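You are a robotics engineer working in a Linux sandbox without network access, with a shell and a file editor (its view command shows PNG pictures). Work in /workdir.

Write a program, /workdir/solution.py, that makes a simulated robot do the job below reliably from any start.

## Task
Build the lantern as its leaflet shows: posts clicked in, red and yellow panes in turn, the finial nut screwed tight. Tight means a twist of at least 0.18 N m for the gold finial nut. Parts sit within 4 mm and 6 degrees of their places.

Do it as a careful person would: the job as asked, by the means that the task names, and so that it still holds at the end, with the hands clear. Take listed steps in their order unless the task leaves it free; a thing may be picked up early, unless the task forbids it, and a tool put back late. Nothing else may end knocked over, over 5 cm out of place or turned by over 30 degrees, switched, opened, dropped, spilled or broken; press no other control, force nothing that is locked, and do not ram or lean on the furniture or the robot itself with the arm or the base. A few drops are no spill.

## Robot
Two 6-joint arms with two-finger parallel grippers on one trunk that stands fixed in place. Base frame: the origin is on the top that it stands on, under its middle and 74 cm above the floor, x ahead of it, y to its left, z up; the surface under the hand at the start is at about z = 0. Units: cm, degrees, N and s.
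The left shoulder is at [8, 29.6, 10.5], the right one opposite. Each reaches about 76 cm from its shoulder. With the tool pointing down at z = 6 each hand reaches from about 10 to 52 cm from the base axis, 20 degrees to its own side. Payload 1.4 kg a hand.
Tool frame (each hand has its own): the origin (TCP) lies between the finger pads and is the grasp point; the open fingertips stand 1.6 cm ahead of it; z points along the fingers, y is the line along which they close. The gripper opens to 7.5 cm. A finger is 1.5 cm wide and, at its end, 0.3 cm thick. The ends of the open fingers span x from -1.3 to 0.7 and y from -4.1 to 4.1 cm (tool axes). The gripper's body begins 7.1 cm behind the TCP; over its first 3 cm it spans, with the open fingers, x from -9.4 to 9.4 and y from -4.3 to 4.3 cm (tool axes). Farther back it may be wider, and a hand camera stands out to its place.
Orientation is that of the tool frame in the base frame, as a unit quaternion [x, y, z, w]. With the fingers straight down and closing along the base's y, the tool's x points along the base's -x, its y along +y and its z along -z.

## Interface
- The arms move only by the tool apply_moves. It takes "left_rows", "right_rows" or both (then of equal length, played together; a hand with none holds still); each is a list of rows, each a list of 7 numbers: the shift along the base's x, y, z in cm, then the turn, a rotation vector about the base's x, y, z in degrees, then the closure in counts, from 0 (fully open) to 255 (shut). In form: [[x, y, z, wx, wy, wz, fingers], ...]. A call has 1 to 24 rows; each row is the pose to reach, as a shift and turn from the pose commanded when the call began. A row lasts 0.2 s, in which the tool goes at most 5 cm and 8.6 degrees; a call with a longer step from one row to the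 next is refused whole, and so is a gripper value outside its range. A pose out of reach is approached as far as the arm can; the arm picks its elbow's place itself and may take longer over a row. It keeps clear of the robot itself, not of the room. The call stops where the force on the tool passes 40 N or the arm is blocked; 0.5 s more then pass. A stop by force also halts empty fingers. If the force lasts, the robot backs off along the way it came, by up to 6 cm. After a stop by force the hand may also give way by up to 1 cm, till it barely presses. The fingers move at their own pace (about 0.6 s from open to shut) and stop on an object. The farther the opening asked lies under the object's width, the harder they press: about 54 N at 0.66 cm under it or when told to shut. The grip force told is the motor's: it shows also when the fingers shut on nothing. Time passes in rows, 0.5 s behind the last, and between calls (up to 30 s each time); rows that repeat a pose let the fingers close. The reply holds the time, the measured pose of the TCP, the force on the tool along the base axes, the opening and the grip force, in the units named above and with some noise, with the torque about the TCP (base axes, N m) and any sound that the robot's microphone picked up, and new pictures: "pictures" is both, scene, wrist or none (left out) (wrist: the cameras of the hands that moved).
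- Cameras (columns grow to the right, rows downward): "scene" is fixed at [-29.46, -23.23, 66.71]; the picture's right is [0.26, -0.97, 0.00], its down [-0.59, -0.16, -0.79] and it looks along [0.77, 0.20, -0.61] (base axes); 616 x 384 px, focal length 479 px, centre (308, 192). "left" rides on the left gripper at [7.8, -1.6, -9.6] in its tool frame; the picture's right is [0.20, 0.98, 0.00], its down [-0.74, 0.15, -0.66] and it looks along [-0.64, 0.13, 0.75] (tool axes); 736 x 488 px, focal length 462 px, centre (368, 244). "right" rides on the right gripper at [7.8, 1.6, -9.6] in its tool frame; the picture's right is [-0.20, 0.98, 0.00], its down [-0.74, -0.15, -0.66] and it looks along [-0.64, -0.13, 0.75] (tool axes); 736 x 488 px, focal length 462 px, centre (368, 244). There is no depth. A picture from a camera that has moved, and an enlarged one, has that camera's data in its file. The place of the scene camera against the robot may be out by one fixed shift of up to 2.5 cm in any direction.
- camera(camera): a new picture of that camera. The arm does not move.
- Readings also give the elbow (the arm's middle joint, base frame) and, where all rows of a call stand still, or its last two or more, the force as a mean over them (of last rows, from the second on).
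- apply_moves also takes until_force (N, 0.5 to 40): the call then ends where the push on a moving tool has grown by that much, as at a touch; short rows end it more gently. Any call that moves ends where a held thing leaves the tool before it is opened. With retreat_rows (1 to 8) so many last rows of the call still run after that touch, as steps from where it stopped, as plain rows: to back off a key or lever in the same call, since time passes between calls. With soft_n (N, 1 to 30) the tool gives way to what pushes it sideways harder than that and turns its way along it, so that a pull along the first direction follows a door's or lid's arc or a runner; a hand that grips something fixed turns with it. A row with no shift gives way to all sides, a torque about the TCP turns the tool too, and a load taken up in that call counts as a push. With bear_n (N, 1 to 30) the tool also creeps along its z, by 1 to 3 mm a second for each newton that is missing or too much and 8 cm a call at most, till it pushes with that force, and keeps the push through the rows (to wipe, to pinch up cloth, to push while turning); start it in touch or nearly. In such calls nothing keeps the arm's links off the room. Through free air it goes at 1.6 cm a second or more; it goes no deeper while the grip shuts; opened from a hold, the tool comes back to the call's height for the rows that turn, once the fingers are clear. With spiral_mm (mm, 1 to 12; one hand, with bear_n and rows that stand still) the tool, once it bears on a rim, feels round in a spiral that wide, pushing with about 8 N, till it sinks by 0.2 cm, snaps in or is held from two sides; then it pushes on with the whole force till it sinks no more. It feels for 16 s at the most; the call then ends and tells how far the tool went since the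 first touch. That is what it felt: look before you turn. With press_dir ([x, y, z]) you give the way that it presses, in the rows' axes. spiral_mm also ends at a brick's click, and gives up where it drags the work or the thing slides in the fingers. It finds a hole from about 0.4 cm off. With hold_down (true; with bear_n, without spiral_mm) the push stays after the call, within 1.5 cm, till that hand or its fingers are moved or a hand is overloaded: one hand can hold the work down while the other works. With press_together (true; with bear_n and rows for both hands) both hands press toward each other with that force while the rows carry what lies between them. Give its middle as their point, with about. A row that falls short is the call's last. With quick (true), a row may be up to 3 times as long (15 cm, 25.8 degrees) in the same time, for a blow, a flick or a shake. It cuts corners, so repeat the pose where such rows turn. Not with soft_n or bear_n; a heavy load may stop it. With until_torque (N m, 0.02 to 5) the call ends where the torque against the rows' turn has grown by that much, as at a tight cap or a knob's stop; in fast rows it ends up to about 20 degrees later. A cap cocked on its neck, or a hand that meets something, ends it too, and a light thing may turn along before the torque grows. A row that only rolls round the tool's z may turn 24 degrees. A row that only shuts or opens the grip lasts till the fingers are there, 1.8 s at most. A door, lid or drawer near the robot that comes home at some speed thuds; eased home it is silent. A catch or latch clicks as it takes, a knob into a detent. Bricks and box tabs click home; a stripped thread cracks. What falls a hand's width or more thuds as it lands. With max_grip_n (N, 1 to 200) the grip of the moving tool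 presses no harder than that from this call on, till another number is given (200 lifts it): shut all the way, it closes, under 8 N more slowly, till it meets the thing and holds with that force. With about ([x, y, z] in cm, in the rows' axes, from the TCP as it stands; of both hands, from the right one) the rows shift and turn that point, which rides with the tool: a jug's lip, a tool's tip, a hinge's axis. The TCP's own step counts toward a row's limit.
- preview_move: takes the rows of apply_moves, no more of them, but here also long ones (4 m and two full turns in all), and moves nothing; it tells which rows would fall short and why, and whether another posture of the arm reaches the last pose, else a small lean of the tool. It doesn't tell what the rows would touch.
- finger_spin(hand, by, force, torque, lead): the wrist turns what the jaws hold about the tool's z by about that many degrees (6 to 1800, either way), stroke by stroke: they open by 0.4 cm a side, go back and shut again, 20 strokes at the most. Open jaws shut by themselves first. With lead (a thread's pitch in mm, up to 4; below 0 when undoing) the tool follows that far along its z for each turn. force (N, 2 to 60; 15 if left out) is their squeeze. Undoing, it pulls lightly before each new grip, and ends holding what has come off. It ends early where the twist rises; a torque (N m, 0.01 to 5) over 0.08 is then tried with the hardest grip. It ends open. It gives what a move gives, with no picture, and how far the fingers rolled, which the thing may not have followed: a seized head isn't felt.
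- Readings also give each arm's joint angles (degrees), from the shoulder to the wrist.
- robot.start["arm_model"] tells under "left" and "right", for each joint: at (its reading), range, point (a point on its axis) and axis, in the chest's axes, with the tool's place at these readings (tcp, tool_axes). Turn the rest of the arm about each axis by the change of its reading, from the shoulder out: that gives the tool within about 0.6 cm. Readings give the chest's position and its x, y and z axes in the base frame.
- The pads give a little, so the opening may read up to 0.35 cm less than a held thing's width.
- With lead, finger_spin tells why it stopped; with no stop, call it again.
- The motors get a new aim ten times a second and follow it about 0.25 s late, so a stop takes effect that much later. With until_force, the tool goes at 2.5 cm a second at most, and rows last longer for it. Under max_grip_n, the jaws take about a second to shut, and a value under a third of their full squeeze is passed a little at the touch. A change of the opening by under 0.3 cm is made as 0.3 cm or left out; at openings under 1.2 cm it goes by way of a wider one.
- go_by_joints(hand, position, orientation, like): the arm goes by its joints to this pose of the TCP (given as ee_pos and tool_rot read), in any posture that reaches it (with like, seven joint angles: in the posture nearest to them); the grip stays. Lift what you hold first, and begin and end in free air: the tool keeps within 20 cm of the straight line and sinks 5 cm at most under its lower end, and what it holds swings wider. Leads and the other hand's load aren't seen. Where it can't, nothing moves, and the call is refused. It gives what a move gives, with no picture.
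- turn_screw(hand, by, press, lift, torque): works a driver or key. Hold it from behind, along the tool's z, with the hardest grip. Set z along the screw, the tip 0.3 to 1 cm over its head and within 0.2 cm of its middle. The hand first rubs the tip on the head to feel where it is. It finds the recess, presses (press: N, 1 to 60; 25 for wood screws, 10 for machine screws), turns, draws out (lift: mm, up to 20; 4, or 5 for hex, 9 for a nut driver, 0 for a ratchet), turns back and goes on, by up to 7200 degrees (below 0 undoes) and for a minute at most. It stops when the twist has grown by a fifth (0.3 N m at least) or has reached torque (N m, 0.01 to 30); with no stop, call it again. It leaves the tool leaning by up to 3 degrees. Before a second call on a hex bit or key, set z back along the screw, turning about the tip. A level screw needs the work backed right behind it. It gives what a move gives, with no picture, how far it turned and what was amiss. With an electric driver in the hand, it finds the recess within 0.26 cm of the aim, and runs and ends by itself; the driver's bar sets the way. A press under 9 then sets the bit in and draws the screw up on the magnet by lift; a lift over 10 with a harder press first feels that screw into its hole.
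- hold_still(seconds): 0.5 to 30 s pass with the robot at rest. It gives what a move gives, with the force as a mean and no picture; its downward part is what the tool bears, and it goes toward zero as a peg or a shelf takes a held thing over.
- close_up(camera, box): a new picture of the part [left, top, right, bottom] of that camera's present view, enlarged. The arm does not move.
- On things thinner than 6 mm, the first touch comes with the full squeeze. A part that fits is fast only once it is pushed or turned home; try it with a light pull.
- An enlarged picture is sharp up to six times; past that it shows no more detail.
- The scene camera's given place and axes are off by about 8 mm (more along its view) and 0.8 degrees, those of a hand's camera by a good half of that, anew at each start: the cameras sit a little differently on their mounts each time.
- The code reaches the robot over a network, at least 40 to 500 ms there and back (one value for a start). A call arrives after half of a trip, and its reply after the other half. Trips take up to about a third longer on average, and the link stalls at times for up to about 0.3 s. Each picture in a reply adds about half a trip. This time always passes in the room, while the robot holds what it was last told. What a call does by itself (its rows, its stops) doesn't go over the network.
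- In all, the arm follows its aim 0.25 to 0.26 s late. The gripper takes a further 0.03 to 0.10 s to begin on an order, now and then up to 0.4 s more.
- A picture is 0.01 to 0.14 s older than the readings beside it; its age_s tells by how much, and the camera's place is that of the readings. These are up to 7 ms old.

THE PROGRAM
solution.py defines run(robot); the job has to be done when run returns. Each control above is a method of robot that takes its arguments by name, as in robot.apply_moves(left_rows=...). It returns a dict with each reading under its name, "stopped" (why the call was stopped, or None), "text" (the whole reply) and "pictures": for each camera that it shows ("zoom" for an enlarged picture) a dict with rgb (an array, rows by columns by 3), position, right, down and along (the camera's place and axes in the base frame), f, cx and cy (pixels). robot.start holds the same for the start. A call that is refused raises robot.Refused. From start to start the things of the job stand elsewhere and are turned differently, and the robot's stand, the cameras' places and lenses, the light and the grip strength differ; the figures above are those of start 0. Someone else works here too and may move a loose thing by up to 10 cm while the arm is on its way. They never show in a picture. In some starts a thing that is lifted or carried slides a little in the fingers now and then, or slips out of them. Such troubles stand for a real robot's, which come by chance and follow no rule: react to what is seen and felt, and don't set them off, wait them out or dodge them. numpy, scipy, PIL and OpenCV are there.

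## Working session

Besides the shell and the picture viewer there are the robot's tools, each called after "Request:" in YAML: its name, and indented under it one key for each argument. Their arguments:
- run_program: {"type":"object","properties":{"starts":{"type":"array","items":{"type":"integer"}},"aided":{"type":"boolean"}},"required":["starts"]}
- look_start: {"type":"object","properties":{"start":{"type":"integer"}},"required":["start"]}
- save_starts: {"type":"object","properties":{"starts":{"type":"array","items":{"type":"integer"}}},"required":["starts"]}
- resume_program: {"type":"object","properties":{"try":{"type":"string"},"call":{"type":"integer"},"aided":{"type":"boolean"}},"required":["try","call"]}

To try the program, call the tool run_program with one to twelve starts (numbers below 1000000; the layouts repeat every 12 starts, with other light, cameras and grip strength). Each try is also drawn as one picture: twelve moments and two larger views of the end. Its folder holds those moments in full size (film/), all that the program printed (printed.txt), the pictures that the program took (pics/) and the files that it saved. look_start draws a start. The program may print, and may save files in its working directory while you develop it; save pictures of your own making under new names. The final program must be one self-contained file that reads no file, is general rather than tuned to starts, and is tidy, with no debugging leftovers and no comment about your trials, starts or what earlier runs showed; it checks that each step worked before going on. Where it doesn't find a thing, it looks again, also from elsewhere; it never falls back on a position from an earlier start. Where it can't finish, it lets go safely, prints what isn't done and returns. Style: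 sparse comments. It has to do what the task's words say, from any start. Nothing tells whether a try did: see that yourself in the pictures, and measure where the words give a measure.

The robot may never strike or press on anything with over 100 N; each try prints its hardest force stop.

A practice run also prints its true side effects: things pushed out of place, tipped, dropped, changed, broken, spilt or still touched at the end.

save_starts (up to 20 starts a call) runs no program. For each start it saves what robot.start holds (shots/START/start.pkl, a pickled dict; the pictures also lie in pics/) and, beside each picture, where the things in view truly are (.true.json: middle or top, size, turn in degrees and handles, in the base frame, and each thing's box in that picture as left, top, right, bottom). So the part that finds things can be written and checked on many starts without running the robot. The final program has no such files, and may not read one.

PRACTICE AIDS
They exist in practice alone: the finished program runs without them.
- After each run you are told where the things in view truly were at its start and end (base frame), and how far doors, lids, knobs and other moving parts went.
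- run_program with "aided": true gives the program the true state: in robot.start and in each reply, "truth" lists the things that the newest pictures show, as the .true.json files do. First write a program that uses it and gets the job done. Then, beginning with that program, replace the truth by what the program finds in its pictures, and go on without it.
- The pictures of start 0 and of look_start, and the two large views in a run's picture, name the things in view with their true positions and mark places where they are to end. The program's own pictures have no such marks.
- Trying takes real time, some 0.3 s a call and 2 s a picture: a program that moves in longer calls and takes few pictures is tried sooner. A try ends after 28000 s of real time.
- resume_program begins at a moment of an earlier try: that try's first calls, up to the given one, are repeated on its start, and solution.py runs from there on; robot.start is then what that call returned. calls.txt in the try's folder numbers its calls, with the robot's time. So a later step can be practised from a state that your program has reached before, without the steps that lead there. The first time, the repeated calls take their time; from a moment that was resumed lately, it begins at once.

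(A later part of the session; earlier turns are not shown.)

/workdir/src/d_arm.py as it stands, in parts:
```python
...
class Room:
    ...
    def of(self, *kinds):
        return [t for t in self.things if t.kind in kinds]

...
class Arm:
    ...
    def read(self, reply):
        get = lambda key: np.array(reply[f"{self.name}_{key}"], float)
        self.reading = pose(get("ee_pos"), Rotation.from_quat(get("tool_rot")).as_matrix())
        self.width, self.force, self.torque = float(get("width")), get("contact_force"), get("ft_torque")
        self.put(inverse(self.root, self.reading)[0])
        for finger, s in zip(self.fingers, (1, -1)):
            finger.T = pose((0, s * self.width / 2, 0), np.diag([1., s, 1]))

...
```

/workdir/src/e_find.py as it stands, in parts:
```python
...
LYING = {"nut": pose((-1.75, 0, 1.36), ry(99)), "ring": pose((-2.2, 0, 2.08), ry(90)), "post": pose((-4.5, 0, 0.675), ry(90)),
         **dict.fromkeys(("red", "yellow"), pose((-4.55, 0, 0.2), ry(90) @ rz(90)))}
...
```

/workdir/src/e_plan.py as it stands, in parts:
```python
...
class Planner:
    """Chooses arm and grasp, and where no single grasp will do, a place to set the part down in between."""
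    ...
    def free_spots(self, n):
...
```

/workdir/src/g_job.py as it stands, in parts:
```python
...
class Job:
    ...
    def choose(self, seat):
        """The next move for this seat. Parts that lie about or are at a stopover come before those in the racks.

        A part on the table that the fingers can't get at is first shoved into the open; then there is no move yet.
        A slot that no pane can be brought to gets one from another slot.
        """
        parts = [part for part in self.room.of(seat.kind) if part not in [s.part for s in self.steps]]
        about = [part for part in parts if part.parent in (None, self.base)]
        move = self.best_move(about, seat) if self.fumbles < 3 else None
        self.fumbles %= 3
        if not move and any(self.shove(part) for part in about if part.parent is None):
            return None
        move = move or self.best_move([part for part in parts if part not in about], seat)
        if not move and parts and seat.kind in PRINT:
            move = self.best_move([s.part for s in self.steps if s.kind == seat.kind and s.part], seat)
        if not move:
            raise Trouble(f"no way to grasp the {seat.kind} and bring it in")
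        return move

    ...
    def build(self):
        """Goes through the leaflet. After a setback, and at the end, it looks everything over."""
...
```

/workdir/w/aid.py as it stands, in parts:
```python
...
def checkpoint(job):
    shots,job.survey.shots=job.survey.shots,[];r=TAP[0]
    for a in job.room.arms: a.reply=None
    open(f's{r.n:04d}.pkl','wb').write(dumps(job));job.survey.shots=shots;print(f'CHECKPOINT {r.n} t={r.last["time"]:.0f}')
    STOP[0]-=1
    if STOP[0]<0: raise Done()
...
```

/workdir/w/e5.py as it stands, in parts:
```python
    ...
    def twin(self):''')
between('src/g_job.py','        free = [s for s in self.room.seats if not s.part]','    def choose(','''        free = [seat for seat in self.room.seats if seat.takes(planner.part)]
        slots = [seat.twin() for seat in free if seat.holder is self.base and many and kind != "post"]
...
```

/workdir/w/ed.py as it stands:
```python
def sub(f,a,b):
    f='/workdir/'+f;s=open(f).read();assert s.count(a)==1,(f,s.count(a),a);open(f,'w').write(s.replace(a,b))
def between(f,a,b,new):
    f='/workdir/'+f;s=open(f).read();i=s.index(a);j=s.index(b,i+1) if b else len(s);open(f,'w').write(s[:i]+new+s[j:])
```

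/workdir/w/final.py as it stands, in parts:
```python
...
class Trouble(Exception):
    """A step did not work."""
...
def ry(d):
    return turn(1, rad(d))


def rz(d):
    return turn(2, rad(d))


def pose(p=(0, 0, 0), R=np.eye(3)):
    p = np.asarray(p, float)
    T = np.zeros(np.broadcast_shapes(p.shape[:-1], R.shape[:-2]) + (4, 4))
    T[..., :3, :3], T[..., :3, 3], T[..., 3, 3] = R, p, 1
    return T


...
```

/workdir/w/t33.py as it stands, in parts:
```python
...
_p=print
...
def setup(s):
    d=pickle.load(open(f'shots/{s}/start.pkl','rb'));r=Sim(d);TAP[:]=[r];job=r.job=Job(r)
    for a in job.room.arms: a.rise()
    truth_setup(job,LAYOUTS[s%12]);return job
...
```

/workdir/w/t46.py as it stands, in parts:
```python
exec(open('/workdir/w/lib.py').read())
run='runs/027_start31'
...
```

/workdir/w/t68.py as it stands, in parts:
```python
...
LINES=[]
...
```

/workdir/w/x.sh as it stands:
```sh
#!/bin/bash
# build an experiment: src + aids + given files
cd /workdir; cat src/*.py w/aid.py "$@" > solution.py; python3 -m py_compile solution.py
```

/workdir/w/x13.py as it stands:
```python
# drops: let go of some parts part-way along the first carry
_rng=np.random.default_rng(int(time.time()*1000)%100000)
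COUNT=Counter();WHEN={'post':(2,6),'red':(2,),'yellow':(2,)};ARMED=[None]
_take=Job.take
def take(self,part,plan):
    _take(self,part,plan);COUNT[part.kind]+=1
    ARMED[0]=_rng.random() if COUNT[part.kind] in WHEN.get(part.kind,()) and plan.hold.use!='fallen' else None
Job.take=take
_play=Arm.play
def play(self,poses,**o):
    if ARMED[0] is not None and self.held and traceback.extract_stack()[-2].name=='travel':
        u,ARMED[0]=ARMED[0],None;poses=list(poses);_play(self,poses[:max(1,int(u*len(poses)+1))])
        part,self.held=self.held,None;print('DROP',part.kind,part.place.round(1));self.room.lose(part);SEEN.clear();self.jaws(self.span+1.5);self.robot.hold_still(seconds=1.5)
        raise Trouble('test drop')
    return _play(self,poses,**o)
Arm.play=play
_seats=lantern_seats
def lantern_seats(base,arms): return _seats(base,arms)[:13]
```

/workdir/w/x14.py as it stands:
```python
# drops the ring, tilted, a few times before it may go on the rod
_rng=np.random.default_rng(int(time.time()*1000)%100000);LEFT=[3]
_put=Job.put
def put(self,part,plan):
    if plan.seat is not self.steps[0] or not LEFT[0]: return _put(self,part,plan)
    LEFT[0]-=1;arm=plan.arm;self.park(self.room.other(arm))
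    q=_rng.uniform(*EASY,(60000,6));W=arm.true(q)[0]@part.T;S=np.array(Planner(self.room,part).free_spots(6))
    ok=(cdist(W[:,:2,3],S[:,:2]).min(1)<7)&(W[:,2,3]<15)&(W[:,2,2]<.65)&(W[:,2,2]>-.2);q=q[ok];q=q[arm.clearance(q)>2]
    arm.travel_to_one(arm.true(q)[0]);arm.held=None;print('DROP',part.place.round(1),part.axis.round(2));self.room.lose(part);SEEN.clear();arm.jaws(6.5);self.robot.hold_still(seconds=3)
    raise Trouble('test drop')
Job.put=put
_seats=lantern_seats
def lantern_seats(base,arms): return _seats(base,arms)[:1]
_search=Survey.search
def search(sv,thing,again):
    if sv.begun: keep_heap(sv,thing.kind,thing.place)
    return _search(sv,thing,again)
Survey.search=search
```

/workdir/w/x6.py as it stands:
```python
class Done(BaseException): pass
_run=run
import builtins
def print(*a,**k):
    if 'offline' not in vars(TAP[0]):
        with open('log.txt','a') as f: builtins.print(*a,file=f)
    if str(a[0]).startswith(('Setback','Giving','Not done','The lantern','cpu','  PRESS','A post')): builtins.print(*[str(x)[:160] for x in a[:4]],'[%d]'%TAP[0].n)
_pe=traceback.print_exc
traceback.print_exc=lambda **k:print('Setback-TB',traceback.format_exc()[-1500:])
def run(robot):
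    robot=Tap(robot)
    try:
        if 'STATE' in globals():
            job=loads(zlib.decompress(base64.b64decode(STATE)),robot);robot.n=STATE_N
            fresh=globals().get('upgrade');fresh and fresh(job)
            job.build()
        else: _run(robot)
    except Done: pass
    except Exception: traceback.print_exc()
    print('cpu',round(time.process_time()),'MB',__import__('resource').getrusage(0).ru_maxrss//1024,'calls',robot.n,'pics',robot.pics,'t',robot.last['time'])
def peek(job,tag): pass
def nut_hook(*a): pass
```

```bash
cd /workdir; cat > w/t76.py <<'EOF'
# dry run: the ring lies or stands upside down
import sys
A=sys.argv[1:];sys.argv[0]='x';exec(open('w/t68.py').read())
for s in map(int,A):
  rng=np.random.default_rng(s)
  for P in (LYING['ring'],pose((0,0,4.4),ry(180))):
    LINES.clear();job=setup(s);room=job.room;part=room.of('ring')[0]
    spots_=Planner(room,part).free_spots(8);spot=spots_[rng.integers(len(spots_))];a=rng.uniform(0,360)
    part.T=pose(spot,rz(a))@P;job.steps=job.steps[:1];t0=time.time();res='ok'
    try: job.build()
    except Trouble as e: res='FAIL %s'%e
    _p(s,spot,round(a),res,round(time.time()-t0),[l[5:70] for l in LINES if l.startswith(('RING','SHOVE','Setb'))][:6],flush=True)
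EOF
export OMP_NUM_THREADS=1; python3 w/t76.py 0 2 4 8 > /tmp/a.txt 2>&1 & timeout 550 python3 w/t76.py 1 7 9 11 > /tmp/b.txt 2>&1; wait; cat /tmp/a.txt /tmp/b.txt | cut -c1-330
```

```text
0 [40.  4.  0.] 97 ok 5 ['DETOUR [12. 10.  0.] 4.6 left lean 25.0 25.0', ' [ 36.1 -14.3   2.6] 8.0 left lean 35.0 55.0']
0 [ 36. -28.   0.] 15 ok 33 ['DETOUR [26.  2.  0.] -1.9 right lean 40.0 20.0', ' [ 36.1 -14.3   2.6] 3.3 left lean 41.0 50.0']
2 [26. 14.  0.] 107 ok 23 ['DETOUR [32.  0.  0.] 2.1 left lean 5.0 5.0', ' [20.2 -7.9  2.6] 6.2 left lean 46.0 45.0']
2 [12.  8.  0.] 293 ok 38 ['DETOUR [20. 10.  0.] -2.5 left lean 40.0 20.0', ' [20.2 -7.9  2.6] 4.5 left lean 35.0 55.0']
4 [12.  0.  0.] 184 ok 21 ['DETOUR [38. -4.  0.] -0.4 left lean 22.0 10.0', ' [ 23.4 -10.6   2.6] 6.5 left lean 46.0 45.0']
4 [18. 14.  0.] 351 ok 32 ['DETOUR [32.  4.  0.] -1.7 right lean 40.0 20.0', ' [ 23.4 -10.6   2.6] 3.5 left lean 41.0 50.0']
8 [ 32. -18.   0.] 355 ok 22 ['DETOUR [12.  6.  0.] 1.2 right lean 10.0 0.0', ' [ 16.1 -10.5   2.6] 6.0 left lean 31.0 60.0']
8 [12.  6.  0.] 115 ok 32 ['DETOUR [28.  4.  0.] -2.0 right lean 40.0 20.0', ' [ 16.1 -10.5   2.6] 4.5 left lean 41.0 50.0']
1 [24.  4.  0.] 342 ok 1 [' [ 19.8 -12.8   2.6] 5.6 right lean 31.0 60.0']
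1 [42. 16.  0.] 52 ok 34 ['DETOUR [24.  4.  0.] -2.6 left lean 40.0 20.0', ' [ 19.8 -12.8   2.6] 2.7 left lean 31.0 60.0']
7 [34.  6.  0.] 323 ok 1 [' [ 32.  -11.    2.6] 2.3 right lean 36.0 55.0']
7 [ 26. -28.   0.] 279 ok 38 ['DETOUR [18.  4.  0.] -1.7 left lean 40.0 20.0', ' [ 32.  -11.    2.6] 6.6 right lean 41.0 50.0']
9 [40.  4.  0.] 103 ok 25 ['DETOUR [24.  4.  0.] 1.9 left lean 5.0 5.0', ' [20.9 -9.4  2.6] 6.4 left lean 40.0 50.0']
9 [34. -4.  0.] 217 ok 38 ['DETOUR [32.  6.  0.] -1.9 right lean 40.0 20.0', ' [20.9 -9.4  2.6] 6.4 left lean 41.0 50.0']
11 [ 30. -24.   0.] 180 ok 1 [' [36.  -7.   2.6] 4.5 left lean 31.0 60.0']
11 [ 30. -24.   0.] 217 ok 31 ['DETOUR [ 22. -22.   0.] -2.0 right lean 40.0 20.0', ' [36.  -7.   2.6] 4.4 left lean 41.0 50.0']
```

```bash
cd /workdir; python3 - <<'EOF'
import sys;sys.path.insert(0,'/workdir/w')
from ed import *
sub('src/g_job.py','''            raise Trouble(f"no way to grasp the {seat.kind} and bring it in")''','''            raise Trouble(f"no way to grasp the {seat.kind} and bring it in" if parts else f"no {seat.kind} is to be seen")''')
s=open('/workdir/w/x14.py').read().replace('LEFT=[3]','LEFT=[1]').replace("_seats=lantern_seats\ndef lantern_seats(base,arms): return _seats(base,arms)[:1]\n","")
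s+='''
_choose=Job.choose;NOWAY=[0]
def choose(self,seat):
    NOWAY[0]+=1
    if NOWAY[0]>5: checkpoint(self);print('Giving up (harness)');raise Done()
    m=_choose(self,seat)
    if m: NOWAY[0]=0
    return m
Job.choose=choose
'''
open('/workdir/w/x15.py','w').write(s)
EOF
w/x.sh w/x6.py w/x13.py w/x15.py
```

```text
(no output)
```

Request:
run_program:
  starts: [0,4,7,9,21,25,26,31]
  aided: true

```text
start 0: the program ran to its end; ended at 2462 s after 1119 calls; force stops 1, the hardest at 44 N; side effects: lamp pane on the floor; picture: runs/039_start0/film.png
truly, at the start (base frame, cm): lantern base middle [36.1, -14.3, 7.2], turned 63.0 degrees; red lantern pane middle [54.3, -3.2, 5.1], turned 3.0 degrees; yellow lantern pane middle [62.9, -2.8, 5.1], turned 3.0 degrees; red lantern pane middle [62.5, 4.7, 5.1], turned 3.0 degrees; yellow lantern pane middle [53.9, 4.2, 5.1], turned 3.0 degrees; red lantern pane middle [53.6, 11.7, 5.1], turned 3.0 degrees; yellow lantern pane middle [62.2, 12.2, 5.1], turned 3.0 degrees; ring light middle [19.6, 14.4, 2.2], turned -33.0 degrees; lantern roof middle [35.4, 17.9, 1.9], turned 0.0 degrees; lantern post middle [10.4, -12.5, 5.3], turned 1.0 degrees; lantern post middle [17.4, -12.4, 5.3], turned 1.0 degrees; lantern post middle [10.3, -5.5, 5.3], turned 1.0 degrees; lantern post middle [17.3, -5.4, 5.3], turned 1.0 degrees; lantern post middle [10.2, 1.5, 5.3], turned 1.0 degrees; lantern post middle [17.2, 1.6, 5.3], turned 1.0 degrees; gold finial nut middle [33.0, 5.2, 1.3], turned -111.0 degrees
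truly, at the end (base frame, cm): lantern base middle [36.1, -14.3, 7.2], turned 63.0 degrees; yellow lantern pane middle [62.9, -2.8, 5.1], turned 3.0 degrees; red lantern pane middle [62.5, 4.7, 5.1], turned 3.0 degrees; yellow lantern pane middle [53.9, 4.2, 5.1], turned 3.0 degrees; red lantern pane middle [30.6, -11.4, 5.7], turned -118.0 degrees; yellow lantern pane middle [62.2, 12.2, 5.1], turned 3.0 degrees; ring light middle [36.1, -14.4, 4.8], turned -160.0 degrees; lantern roof middle [35.4, 17.9, 1.9], turned 0.0 degrees; lantern post middle [28.9, -14.6, 5.9], turned 3.0 degrees; lantern post middle [39.5, -7.9, 5.9], turned -56.0 degrees; lantern post middle [32.8, -20.7, 5.9], turned -27.0 degrees; lantern post middle [32.3, -8.2, 5.9], turned -102.0 degrees; lantern post middle [40.0, -20.3, 5.9], turned -68.0 degrees; lantern post middle [43.3, -13.9, 5.9], turned -51.0 degrees; gold finial nut middle [33.5, 5.1, 1.2], turned -37.0 degrees; lantern leaflet middle [36.0, 37.1, 13.3], turned 0.0 degrees
Setback: test drop [60]
Setback: no clear way for the left arm [112]
Setback: no clear way for the left arm [136]
Setback: no clear way for the left arm [159]
Setback: test drop [290]
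Setback: the post does not sit right [347]
Setback: the post slipped out of the fingers [386]
Setback: test drop [480]
Setback: test drop [783]
Giving up (harness) [1119]
cpu 480 MB 533 [1119]

start 4: the program ran to its end; ended at 1517 s after 565 calls; force stops 0; side effects: none; picture: runs/039_start4/film.png
truly, at the start (base frame, cm): lantern base middle [23.4, -10.6, 7.2], turned 94.0 degrees; red lantern pane middle [29.9, -33.0, 5.1], turned -89.0 degrees; yellow lantern pane middle [30.0, -41.6, 5.1], turned -89.0 degrees; red lantern pane middle [37.5, -41.5, 5.1], turned -89.0 degrees; yellow lantern pane middle [37.4, -32.9, 5.1], turned -89.0 degrees; red lantern pane middle [44.9, -32.8, 5.1], turned -89.0 degrees; yellow lantern pane middle [45.0, -41.4, 5.1], turned -89.0 degrees; ring light middle [49.8, 14.5, 2.2], turned -154.0 degrees; lantern roof middle [47.8, -15.4, 1.9], turned -100.0 degrees; lantern post middle [26.4, 20.6, 5.3], turned -91.0 degrees; lantern post middle [26.3, 13.6, 5.3], turned -91.0 degrees; lantern post middle [33.4, 20.4, 5.3], turned -91.0 degrees; lantern post middle [33.3, 13.4, 5.3], turned -91.0 degrees; lantern post middle [40.4, 20.3, 5.3], turned -91.0 degrees; lantern post middle [40.3, 13.3, 5.3], turned -91.0 degrees; gold finial nut middle [44.3, 2.8, 1.3], turned 176.0 degrees
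truly, at the end (base frame, cm): lantern base middle [23.4, -10.6, 7.2], turned 94.0 degrees; red lantern pane middle [29.9, -33.0, 5.1], turned -89.0 degrees; yellow lantern pane middle [30.0, -41.6, 5.1], turned -89.0 degrees; red lantern pane middle [37.5, -41.5, 5.1], turned -89.0 degrees; yellow lantern pane middle [37.4, -32.9, 5.1], turned -89.0 degrees; red lantern pane middle [44.9, -32.8, 5.1], turned -89.0 degrees; yellow lantern pane middle [45.0, -41.4, 5.1], turned -89.0 degrees; ring light middle [23.4, -10.6, 4.8], turned 36.0 degrees; lantern roof middle [47.8, -15.4, 1.9], turned -100.0 degrees; lantern post middle [29.3, -6.5, 5.9], turned -137.0 degrees; lantern post middle [26.3, 13.6, 5.3], turned -91.0 degrees; lantern post middle [33.4, 20.4, 5.3], turned -91.0 degrees; lantern post middle [9.4, 19.4, 0.7], turned -49.0 degrees; lantern post middle [40.4, 20.3, 5.3], turned -91.0 degrees; lantern post middle [40.3, 13.3, 5.3], turned -91.0 degrees; gold finial nut middle [44.3, 2.8, 1.3], turned 176.0 degrees
Setback: test drop [61]
Setback: test drop [171]
Setback: the hand was stopped near the post [202]
Setback: the hand was stopped near the post [245]
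Setback: the hand was stopped near the post [276]
Setback: the hand was stopped near the post [335]
Setback: the hand was stopped near the post [365]
Setback: the hand was stopped near the post [395]
Setback: the hand was stopped near the post [454]
Setback: the hand was stopped near the post [485]
Setback: the hand was stopped near the post [517]
Setback: the left arm was stopped on its way [543]
Giving up: too many setbacks [565]
Not done: post, post, post, post, post, red, red, red, yellow, yellow, yellow [565]
cpu 494 MB 244 [565]

start 7: the program ran to its end; ended at 2134 s after 1233 calls; force stops 0; side effects: none; picture: runs/039_start7/film.png
truly, at the start (base frame, cm): lantern base middle [32.0, -11.0, 7.2], turned -90.0 degrees; red lantern pane middle [36.1, -26.1, 5.1], turned -102.0 degrees; yellow lantern pane middle [34.3, -34.5, 5.1], turned -102.0 degrees; red lantern pane middle [41.7, -36.1, 5.1], turned -102.0 degrees; yellow lantern pane middle [43.5, -27.7, 5.1], turned -102.0 degrees; red lantern pane middle [50.8, -29.3, 5.1], turned -102.0 degrees; yellow lantern pane middle [49.0, -37.7, 5.1], turned -102.0 degrees; ring light middle [16.7, -4.5, 2.2], turned 152.0 degrees; lantern roof middle [50.7, -10.6, 1.9], turned -90.0 degrees; lantern post middle [29.2, 22.1, 5.3], turned -108.0 degrees; lantern post middle [27.0, 15.5, 5.3], turned -108.0 degrees; lantern post middle [35.8, 19.9, 5.3], turned -108.0 degrees; lantern post middle [33.6, 13.3, 5.3], turned -108.0 degrees; lantern post middle [42.5, 17.7, 5.3], turned -108.0 degrees; lantern post middle [40.2, 11.1, 5.3], turned -108.0 degrees; gold finial nut middle [54.6, 17.9, 1.3], turned -147.0 degrees
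truly, at the end (base frame, cm): lantern base middle [32.0, -11.0, 7.2], turned -90.0 degrees; red lantern pane middle [25.8, -11.0, 5.7], turned -90.0 degrees; yellow lantern pane middle [28.9, -16.4, 5.7], turned -30.0 degrees; red lantern pane middle [35.0, -16.3, 5.7], turned -150.0 degrees; yellow lantern pane middle [28.9, -5.6, 5.7], turned 30.0 degrees; red lantern pane middle [35.3, -5.4, 5.7], turned 150.0 degrees; yellow lantern pane middle [38.3, -11.0, 5.7], turned -90.0 degrees; ring light middle [32.1, -11.0, 4.8], turned 122.0 degrees; lantern roof middle [50.7, -10.6, 1.9], turned -90.0 degrees; lantern post middle [25.8, -7.4, 5.9], turned -169.0 degrees; lantern post middle [32.0, -18.2, 5.9], turned -145.0 degrees; lantern post middle [32.0, -3.8, 5.9], turned -130.0 degrees; lantern post middle [25.8, -14.6, 5.9], turned 80.0 degrees; lantern post middle [38.3, -7.4, 5.9], turned -151.0 degrees; lantern post middle [38.3, -14.6, 5.9], turned -172.0 degrees; gold finial nut middle [54.6, 17.9, 1.3], turned -147.0 degrees
Setback: test drop [64]
Setback: test drop [175]
Setback: test drop [320]
Setback: test drop [570]
Setback: the hand was stopped near the red [610]
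Setback: the left arm was stopped on its way [702]
Setback: the red lies otherwise than planned [730]
Setback: the left arm was stopped on its way [732]
Setback: the left arm was stopped on its way [735]
Setback: the left arm was stopped on its way [737]
Setback: the left arm was stopped on its way [740]
Setback: the left arm was stopped on its way [743]
Setback: the left arm was stopped on its way [746]
Setback: the right arm was stopped on its way [803]
Setback: test drop [1053]
The lantern is built. [1233]
cpu 337 MB 538 [1233]

start 9: the program ran to its end; ended at 1735 s after 725 calls; force stops 0; side effects: none; picture: runs/039_start9/film.png
truly, at the start (base frame, cm): lantern base middle [20.9, -9.4, 7.2], turned -140.0 degrees; red lantern pane middle [23.7, -27.6, 5.1], turned -95.0 degrees; yellow lantern pane middle [23.0, -36.2, 5.1], turned -95.0 degrees; red lantern pane middle [30.5, -36.8, 5.1], turned -95.0 degrees; yellow lantern pane middle [31.2, -28.2, 5.1], turned -95.0 degrees; red lantern pane middle [38.6, -28.8, 5.1], turned -95.0 degrees; yellow lantern pane middle [37.9, -37.4, 5.1], turned -95.0 degrees; ring light middle [14.3, 9.7, 2.2], turned -109.0 degrees; lantern roof middle [46.7, -11.1, 1.9], turned -95.0 degrees; lantern post middle [28.2, 25.3, 5.3], turned -104.0 degrees; lantern post middle [26.5, 18.5, 5.3], turned -104.0 degrees; lantern post middle [35.0, 23.6, 5.3], turned -104.0 degrees; lantern post middle [33.3, 16.8, 5.3], turned -104.0 degrees; lantern post middle [41.8, 22.0, 5.3], turned -104.0 degrees; lantern post middle [40.1, 15.2, 5.3], turned -104.0 degrees; gold finial nut middle [51.4, 4.1, 1.3], turned -100.0 degrees
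truly, at the end (base frame, cm): lantern base middle [26.9, -6.4, 7.2], turned -141.0 degrees; red lantern pane middle [23.7, -27.6, 5.1], turned -95.0 degrees; yellow lantern pane middle [23.0, -36.2, 5.1], turned -95.0 degrees; red lantern pane middle [30.5, -36.8, 5.1], turned -95.0 degrees; yellow lantern pane middle [31.2, -28.2, 5.1], turned -95.0 degrees; red lantern pane middle [38.6, -28.8, 5.1], turned -95.0 degrees; yellow lantern pane middle [37.9, -37.4, 5.1], turned -95.0 degrees; ring light middle [27.0, -6.5, 4.8], turned -100.0 degrees; lantern roof middle [46.7, -11.1, 1.9], turned -95.0 degrees; lantern post middle [32.5, -1.9, 5.9], turned -161.0 degrees; lantern post middle [26.5, 18.5, 5.3], turned -104.0 degrees; lantern post middle [25.7, 0.7, 5.9], turned 167.0 degrees; lantern post middle [33.3, 16.8, 5.3], turned -104.0 degrees; lantern post middle [20.1, -3.9, 5.9], turned 178.0 degrees; lantern post middle [9.4, -19.4, 0.7], turned 45.0 degrees; gold finial nut middle [51.4, 4.1, 1.3], turned -100.0 degrees
Setback: the ring slipped out of the fingers [97]
Setback: test drop [196]
Setback: test drop [342]
Setback: the hand was stopped near the post [371]
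Setback: the hand was stopped near the post [400]
Setback: the hand was stopped near the post [430]
Setback: the right arm was stopped on its way [483]
Setback: the hand was stopped near the post [514]
Setback: the hand was stopped near the post [544]
Setback: the hand was stopped near the post [601]
Setback: the hand was stopped near the post [632]
Setback: the hand was stopped near the post [664]
Setback: the hand was stopped near the post [723]
Giving up: too many setbacks [723]
Not done: post, post, post, red, red, red, yellow, yellow, yellow [725]
cpu 608 MB 246 [725]

start 21: the program ran to its end; ended at 1456 s after 754 calls; force stops 0; side effects: none; picture: runs/039_start21/film.png
truly, at the start (base frame, cm): lantern base middle [20.9, -9.4, 7.2], turned -140.0 degrees; red lantern pane middle [23.7, -27.6, 5.1], turned -95.0 degrees; yellow lantern pane middle [23.0, -36.2, 5.1], turned -95.0 degrees; red lantern pane middle [30.5, -36.8, 5.1], turned -95.0 degrees; yellow lantern pane middle [31.2, -28.2, 5.1], turned -95.0 degrees; red lantern pane middle [38.6, -28.8, 5.1], turned -95.0 degrees; yellow lantern pane middle [37.9, -37.4, 5.1], turned -95.0 degrees; ring light middle [14.3, 9.7, 2.2], turned -109.0 degrees; lantern roof middle [46.7, -11.1, 1.9], turned -95.0 degrees; lantern post middle [28.2, 25.3, 5.3], turned -104.0 degrees; lantern post middle [26.5, 18.5, 5.3], turned -104.0 degrees; lantern post middle [35.0, 23.6, 5.3], turned -104.0 degrees; lantern post middle [33.3, 16.8, 5.3], turned -104.0 degrees; lantern post middle [41.8, 22.0, 5.3], turned -104.0 degrees; lantern post middle [40.1, 15.2, 5.3], turned -104.0 degrees; gold finial nut middle [51.4, 4.1, 1.3], turned -100.0 degrees
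truly, at the end (base frame, cm): lantern base middle [20.9, -9.4, 7.2], turned -140.0 degrees; red lantern pane middle [24.9, -20.6, 0.2], turned 129.0 degrees; red lantern pane middle [14.7, -10.5, 5.7], turned 100.0 degrees; ring light middle [20.8, -9.3, 4.8], turned -155.0 degrees; lantern roof middle [46.7, -11.1, 1.9], turned -95.0 degrees; lantern post middle [15.4, -14.1, 5.9], turned 169.0 degrees; lantern post middle [27.7, -11.9, 5.9], turned -59.0 degrees; lantern post middle [22.2, -16.5, 5.9], turned -175.0 degrees; lantern post middle [19.6, -2.3, 5.9], turned -96.0 degrees; lantern post middle [14.1, -7.0, 5.9], turned 178.0 degrees; lantern post middle [26.4, -4.8, 5.9], turned -110.0 degrees; gold finial nut middle [51.4, 4.1, 1.3], turned -100.0 degrees; post holder middle [34.2, 20.2, 1.0], turned -104.0 degrees; divider holder middle [33.5, 37.7, 0.7], turned -90.0 degrees; short gold divider middle [41.0, 34.9, 1.8], turned 0.0 degrees
Setback: test drop [62]
Setback: test drop [178]
Setback: test drop [330]
Setback: test drop [545]
Giving up (harness) [754]
cpu 267 MB 538 [754]

start 25: the program ran to its end; ended at 2123 s after 1156 calls; force stops 0; side effects: none; picture: runs/039_start25/film.png
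truly, at the start (base frame, cm): lantern base middle [19.8, -12.8, 7.2], turned 66.0 degrees; red lantern pane middle [28.9, -31.3, 5.1], turned -103.0 degrees; yellow lantern pane middle [26.9, -39.6, 5.1], turned -103.0 degrees; red lantern pane middle [34.2, -41.4, 5.1], turned -103.0 degrees; yellow lantern pane middle [36.2, -33.0, 5.1], turned -103.0 degrees; red lantern pane middle [43.5, -34.7, 5.1], turned -103.0 degrees; yellow lantern pane middle [41.5, -43.1, 5.1], turned -103.0 degrees; ring light middle [44.8, 6.5, 2.2], turned -24.0 degrees; lantern roof middle [47.3, -14.6, 1.9], turned -97.0 degrees; lantern post middle [18.2, 20.0, 5.3], turned -82.0 degrees; lantern post middle [19.2, 13.1, 5.3], turned -82.0 degrees; lantern post middle [25.1, 21.0, 5.3], turned -82.0 degrees; lantern post middle [26.1, 14.0, 5.3], turned -82.0 degrees; lantern post middle [32.1, 21.9, 5.3], turned -82.0 degrees; lantern post middle [33.0, 15.0, 5.3], turned -82.0 degrees; gold finial nut middle [14.4, 3.2, 1.3], turned 147.0 degrees
truly, at the end (base frame, cm): lantern base middle [19.8, -12.8, 7.2], turned 66.0 degrees; red lantern pane middle [20.4, -19.0, 5.7], turned -173.0 degrees; yellow lantern pane middle [25.5, -15.3, 5.7], turned 66.0 degrees; red lantern pane middle [14.1, -10.3, 5.7], turned -114.0 degrees; yellow lantern pane middle [14.9, -16.4, 5.7], turned -53.0 degrees; red lantern pane middle [24.7, -9.1, 5.7], turned -54.0 degrees; yellow lantern pane middle [19.0, -6.7, 5.7], turned -174.0 degrees; ring light middle [19.8, -12.9, 4.8], turned 4.0 degrees; lantern roof middle [47.3, -14.6, 1.9], turned -97.0 degrees; lantern post middle [24.0, -18.6, 5.9], turned -111.0 degrees; lantern post middle [26.9, -12.0, 5.9], turned -113.0 degrees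; lantern post middle [15.5, -7.0, 5.9], turned -144.0 degrees; lantern post middle [12.6, -13.6, 5.9], turned -174.0 degrees; lantern post middle [22.6, -6.2, 5.9], turned -104.0 degrees; lantern post middle [16.9, -19.4, 5.9], turned -59.0 degrees; gold finial nut middle [14.4, 3.2, 1.3], turned 147.0 degrees
Setback: test drop [62]
Setback: test drop [184]
Setback: the post is not seen where it was [211]
Setback: the post is not seen where it was [240]
Setback: the post is not seen where it was [269]
Setback: test drop [434]
Setback: test drop [688]
Setback: test drop [946]
The lantern is built. [1156]
cpu 554 MB 255 [1156]

start 26: the program ran to its end; ended at 4157 s after 2020 calls; force stops 1, the hardest at 43 N; side effects: none; picture: runs/039_start26/film.png
truly, at the start (base frame, cm): lantern base middle [20.2, -7.9, 7.2], turned -54.0 degrees; red lantern pane middle [25.9, -26.9, 5.1], turned -97.0 degrees; yellow lantern pane middle [24.8, -35.5, 5.1], turned -97.0 degrees; red lantern pane middle [32.3, -36.4, 5.1], turned -97.0 degrees; yellow lantern pane middle [33.3, -27.8, 5.1], turned -97.0 degrees; red lantern pane middle [40.8, -28.7, 5.1], turned -97.0 degrees; yellow lantern pane middle [39.7, -37.3, 5.1], turned -97.0 degrees; ring light middle [19.0, 13.1, 2.2], turned 45.0 degrees; lantern roof middle [42.7, -7.0, 1.9], turned -86.0 degrees; lantern post middle [29.5, 26.8, 5.3], turned -100.0 degrees; lantern post middle [28.3, 19.9, 5.3], turned -100.0 degrees; lantern post middle [36.4, 25.6, 5.3], turned -100.0 degrees; lantern post middle [35.2, 18.7, 5.3], turned -100.0 degrees; lantern post middle [43.3, 24.4, 5.3], turned -100.0 degrees; lantern post middle [42.1, 17.5, 5.3], turned -100.0 degrees; gold finial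 nut middle [4.4, 12.1, 1.3], turned -74.0 degrees
truly, at the end (base frame, cm): lantern base middle [20.2, -7.9, 7.2], turned -54.0 degrees; red lantern pane middle [25.3, -4.1, 5.7], turned -54.0 degrees; yellow lantern pane middle [15.4, -11.4, 5.7], turned 126.0 degrees; red lantern pane middle [20.9, -14.1, 5.7], turned 6.0 degrees; yellow lantern pane middle [25.8, -10.4, 5.7], turned 66.0 degrees; red lantern pane middle [14.3, -5.2, 5.7], turned -114.0 degrees; yellow lantern pane middle [19.6, -1.6, 5.7], turned -173.0 degrees; ring light middle [20.3, -7.9, 4.8], turned 95.0 degrees; lantern roof middle [42.7, -7.0, 1.9], turned -86.0 degrees; lantern post middle [16.0, -2.0, 5.9], turned 157.0 degrees; lantern post middle [13.1, -8.6, 5.9], turned -152.0 degrees; lantern post middle [23.1, -1.3, 5.9], turned -156.0 degrees; lantern post middle [27.4, -7.1, 5.9], turned -125.0 degrees; lantern post middle [17.3, -14.4, 5.9], turned -125.0 degrees; lantern post middle [24.5, -13.7, 5.9], turned -145.0 degrees; gold finial nut middle [4.4, 12.1, 1.3], turned -74.0 degrees
Setback: test drop [62]
Setback: the ring is not seen where it was [96]
Setback: the ring is not seen where it was [130]
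Setback: the ring is not seen where it was [163]
Setback: test drop [321]
Setback: the post does not go in [512]
Setback: test drop [631]
Setback: test drop [922]
Setback: no red is to be seen [1108]
Setback: no red is to be seen [1267]
Setback: test drop [1671]
The lantern is built. [2020]
cpu 516 MB 507 [2020]

start 31: the program ran to its end; ended at 2324 s after 1280 calls; force stops 1, the hardest at 49 N; side effects: none; picture: runs/039_start31/film.png
truly, at the start (base frame, cm): lantern base middle [32.0, -11.0, 7.2], turned -90.0 degrees; red lantern pane middle [36.1, -26.1, 5.1], turned -102.0 degrees; yellow lantern pane middle [34.3, -34.5, 5.1], turned -102.0 degrees; red lantern pane middle [41.7, -36.1, 5.1], turned -102.0 degrees; yellow lantern pane middle [43.5, -27.7, 5.1], turned -102.0 degrees; red lantern pane middle [50.8, -29.3, 5.1], turned -102.0 degrees; yellow lantern pane middle [49.0, -37.7, 5.1], turned -102.0 degrees; ring light middle [16.7, -4.5, 2.2], turned 152.0 degrees; lantern roof middle [50.7, -10.6, 1.9], turned -90.0 degrees; lantern post middle [29.2, 22.1, 5.3], turned -108.0 degrees; lantern post middle [27.0, 15.5, 5.3], turned -108.0 degrees; lantern post middle [35.8, 19.9, 5.3], turned -108.0 degrees; lantern post middle [33.6, 13.3, 5.3], turned -108.0 degrees; lantern post middle [42.5, 17.7, 5.3], turned -108.0 degrees; lantern post middle [40.2, 11.1, 5.3], turned -108.0 degrees; gold finial nut middle [54.6, 17.9, 1.3], turned -147.0 degrees
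truly, at the end (base frame, cm): lantern base middle [32.1, -11.0, 7.2], turned -90.0 degrees; red lantern pane middle [25.8, -11.0, 5.7], turned -89.0 degrees; yellow lantern pane middle [29.0, -5.6, 5.7], turned 31.0 degrees; red lantern pane middle [35.2, -16.3, 5.7], turned -150.0 degrees; yellow lantern pane middle [29.0, -16.4, 5.7], turned -30.0 degrees; red lantern pane middle [35.2, -5.6, 5.7], turned 150.0 degrees; yellow lantern pane middle [38.3, -11.0, 5.7], turned -90.0 degrees; ring light middle [32.2, -10.9, 4.8], turned 95.0 degrees; lantern roof middle [50.7, -10.6, 1.9], turned -90.0 degrees; lantern post middle [38.3, -7.4, 5.9], turned -153.0 degrees; lantern post middle [32.1, -18.2, 5.9], turned -70.0 degrees; lantern post middle [25.8, -7.4, 5.9], turned -170.0 degrees; lantern post middle [25.9, -14.6, 5.9], turned -130.0 degrees; lantern post middle [38.3, -14.6, 5.9], turned 133.0 degrees; lantern post middle [32.0, -3.8, 5.9], turned -120.0 degrees; gold finial nut middle [54.6, 17.9, 1.3], turned -147.0 degrees
Setback: test drop [64]
Setback: test drop [199]
Setback: test drop [347]
Setback: test drop [552]
Setback: the yellow is not seen well in the fingers [879]
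Setback: the yellow lies otherwise than planned [913]
Setback: test drop [960]
The lantern is built. [1280]
cpu 342 MB 299 [1280]
```

```bash
cd /workdir; for s in 4 9 7; do echo == $s; grep "CUT" runs/039_start$s/log.txt | grep -v "was asked" | sed 's/cam \[[^]]*\]//; s/\["[a-z]* joints allow[^]]*\]",//' | cut -c1-330 | awk 'NR<=4 || NR%4==0'; done
```

```text
== 4
  CUT right 200 q [76. 46. 57. 68. 20. 37.] tcp [ 9.92 16.32  5.87]  elbow [10.99, -9.51, 28.69] F [-1.1 -2.7  1.1] ["right hand out of reach, approached as far as the arm can: row 1 (row 1: the arm would meet the robot's body; short by 1.4 cm and 0.0 degrees)", "right joints allow a turn about the tool's z of: [80.0, -130.0]"]
  CUT right 243 q [72. 48. 60. 64. 32. 32.] tcp [10.51 16.58  5.08]  elbow [12.5, -9.52, 28.3] F [1.  0.7 1.7] ["right hand out of reach, approached as far as the arm can: row 1 (row 1: the arm would meet the robot's body; short by 1.0 cm and 0.0 degrees)", "right joints allow a turn about the tool's z of: [80.0, 0.0]"]
  CUT right 274 q [78. 40. 68. 59. 18. 40.] tcp [ 9.32 15.98  5.64]  elbow [10.0, -11.5, 30.7] F [ 0.  -0.9  0.6] ["right hand out of reach, approached as far as the arm can: row 1 (row 1: the arm would meet the robot's body; short by 0.6 cm and 0.0 degrees)", "right joints allow a turn about the tool's z of: [70.0, -160.0]"]
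  CUT left 303 q [-75.  -2. 129.  81. -16.  82.] tcp [ 8.83 17.93  5.43]  elbow [6.3, 29.0, 36.9] F [ 0.7 -1.9  0. ] ["left hand out of reach, approached as far as the arm can: row 3 (row 3: the arm would meet the robot's body; short by 0.9 cm and 0.0 degrees)", "left joints allow a turn about the tool's z of: [10.0, 0.0]"]
  CUT left 393 q [-39. -12. 138.  75. -11. -81.] tcp [10.05 17.3   5.69]  elbow [3.29, 32.21, 36.28] F [ 2.  -0.6  1.5] ["left hand out of reach, approached as far as the arm can: row 1 (row 1: the arm would meet the robot's body; short by 0.6 cm and 0.0 degrees)", "left joints allow a turn about the tool's z of: [210.0, 0.0]"]
  CUT right 515 q [73. 48. 60. 64. 32. 33.] tcp [10.22 16.46  4.93]  elbow [12.39, -9.39, 28.21] F [1.5 2.  0.7] ["right hand out of reach, approached as far as the arm can: row 1 (row 1: the arm would meet the robot's body; short by 1.1 cm and 0.0 degrees)", "right joints allow a turn about the tool's z of: [80.0, -150.0]"]
== 9
  CUT left 95 q [-47.   1. 106.  69. -38. -33.] tcp [15.77  4.04 15.36]  elbow [7.8, 27.99, 36.91] F [-0.6  1.8 -1.1]  'stopped in row 6 (left hand): the held thing left the tool; the commanded pose is now the measured one']
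  CUT right 369 q [ 84. -14. 132.  76.   1. -49.] tcp [  9.93 -17.11   6.81]  elbow [5.49, -34.08, 36.2] F [ 0.2 -0.3  1.1] ["right hand out of reach, approached as far as the arm can: row 1 (row 1: the arm would meet the robot's body; short by 1.1 cm and 0.0 degrees)", "right joints allow a turn about the tool's z of: [190.0, -
  CUT right 398 q [ 84. -14. 132.  76.   1. -49.] tcp [ 10.   -17.2    6.86]  elbow [5.6, -34.11, 36.21] F [0.2 1.5 1.3] ["right hand out of reach, approached as far as the arm can: row 1 (row 1: the arm would meet the robot's body; short by 1.1 cm and 0.0 degrees)", "right joints allow a turn about the tool's z of: [190.0, -70.
  CUT left 428 q [-87.  29.  81.  46.   5. -47.] tcp [  9.16 -16.1    6.07]  elbow [6.79, 15.11, 33.51] F [-0.7 -0.3  2.5] ["left hand out of reach, approached as far as the arm can: row 1 (row 1: the arm would meet the robot's body; short by 0.6 cm and 0.0 degrees)", "left joints allow a turn about the tool's z of: [170.0, -70.
  CUT left 542 q [-87.  29.  81.  45.   5. -47.] tcp [  9.22 -16.03   5.9 ]  elbow [6.9, 15.11, 33.48] F [-0.7  3.3 -0.8] ["left hand out of reach, approached as far as the arm can: row 1 (row 1: the arm would meet the robot's body; short by 0.8 cm and 0.0 degrees)", "left joints allow a turn about the tool's z of: [170.0, -70.0
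  CUT right 662 q [ 83. -13. 131.  76.   1. -51.] tcp [ 10.71 -17.1    6.87]  elbow [5.52, -34.1, 36.21] F [ 0.  -0.2  1.1] ["right hand out of reach, approached as far as the arm can: row 1 (row 1: the arm would meet the robot's body; short by 1.2 cm and 0.0 degrees)", "right joints allow a turn about the tool's z of: [190.0, -
== 7
  CUT left 608 q [-82.  55.  46.  61.  39. -51.] tcp [ 22.11 -20.11   3.8 ]  elbow [9.28, 6.68, 25.69] F [-0.7  9.6 -0.9] ["left hand out of reach, approached as far as the arm can: row 2 (row 2: the arm would meet the robot's body; short by 0.5 cm and 0.0 degrees)", "left joints allow a turn about the tool's z of: [50.0, 0.0]"]
  CUT left 702 q [-83.  49.  52.  61.  24. 112.] tcp [ 24.65 -21.69   9.  ]  elbow [8.83, 8.19, 27.7] F [-0.5  1.1  0.8] ['left hand out of reach, approached as far as the arm can: row 15 (row 15: the arm would meet the other arm; short by 1.0 cm and 2.0 degrees)', "left joints allow a turn about the tool's z of: [0.0, 0.0]"]
  CUT left 732 q [-84.  52.  51.  64.  25. 113.] tcp [ 23.47 -21.11   6.45]  elbow [8.4, 7.21, 26.69] F [-0.2 -3.7  0. ] ['left hand out of reach, approached as far as the arm can: row 1 (row 1: the arm would meet the other arm; short by 0.8 cm and 3.0 degrees)', "left joints allow a turn about the tool's z of: [0.0, 0.0]"]
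  CUT left 733 q [-84.  52.  51.  64.  25. 113.] tcp [ 23.46 -21.11   6.43]  elbow [8.43, 7.21, 26.61] F [-1.  -0.8  0.7] ['left hand out of reach, approached as far as the arm can: row 1 (row 1: the arm would meet the other arm; short by 3.5 cm and 5.0 degrees)', "left joints allow a turn about the tool's z of: [0.0, 0.0]"]
  CUT left 740 q [-84.  52.  50.  65.  25. 113.] tcp [ 23.59 -21.26   6.8 ]  elbow [8.4, 7.12, 26.5] F [-1.7  4.8  0.2] ['left hand out of reach, approached as far as the arm can: row 1 (row 1: the arm would meet the other arm; short by 3.3 cm and 5.0 degrees)', "left joints allow a turn about the tool's z of: [0.0, 0.0]"]
  CUT left 746 q [-84.  52.  50.  65.  25. 113.] tcp [ 23.59 -21.27   6.79]  elbow [8.4, 7.12, 26.5] F [0.1 3.5 0.3] ['left hand out of reach, approached as far as the arm can: row 1 (row 1: the arm would meet the other arm; short by 3.0 cm and 7.0 degrees)', "left joints allow a turn about the tool's z of: [0.0, 0.0]"]
```

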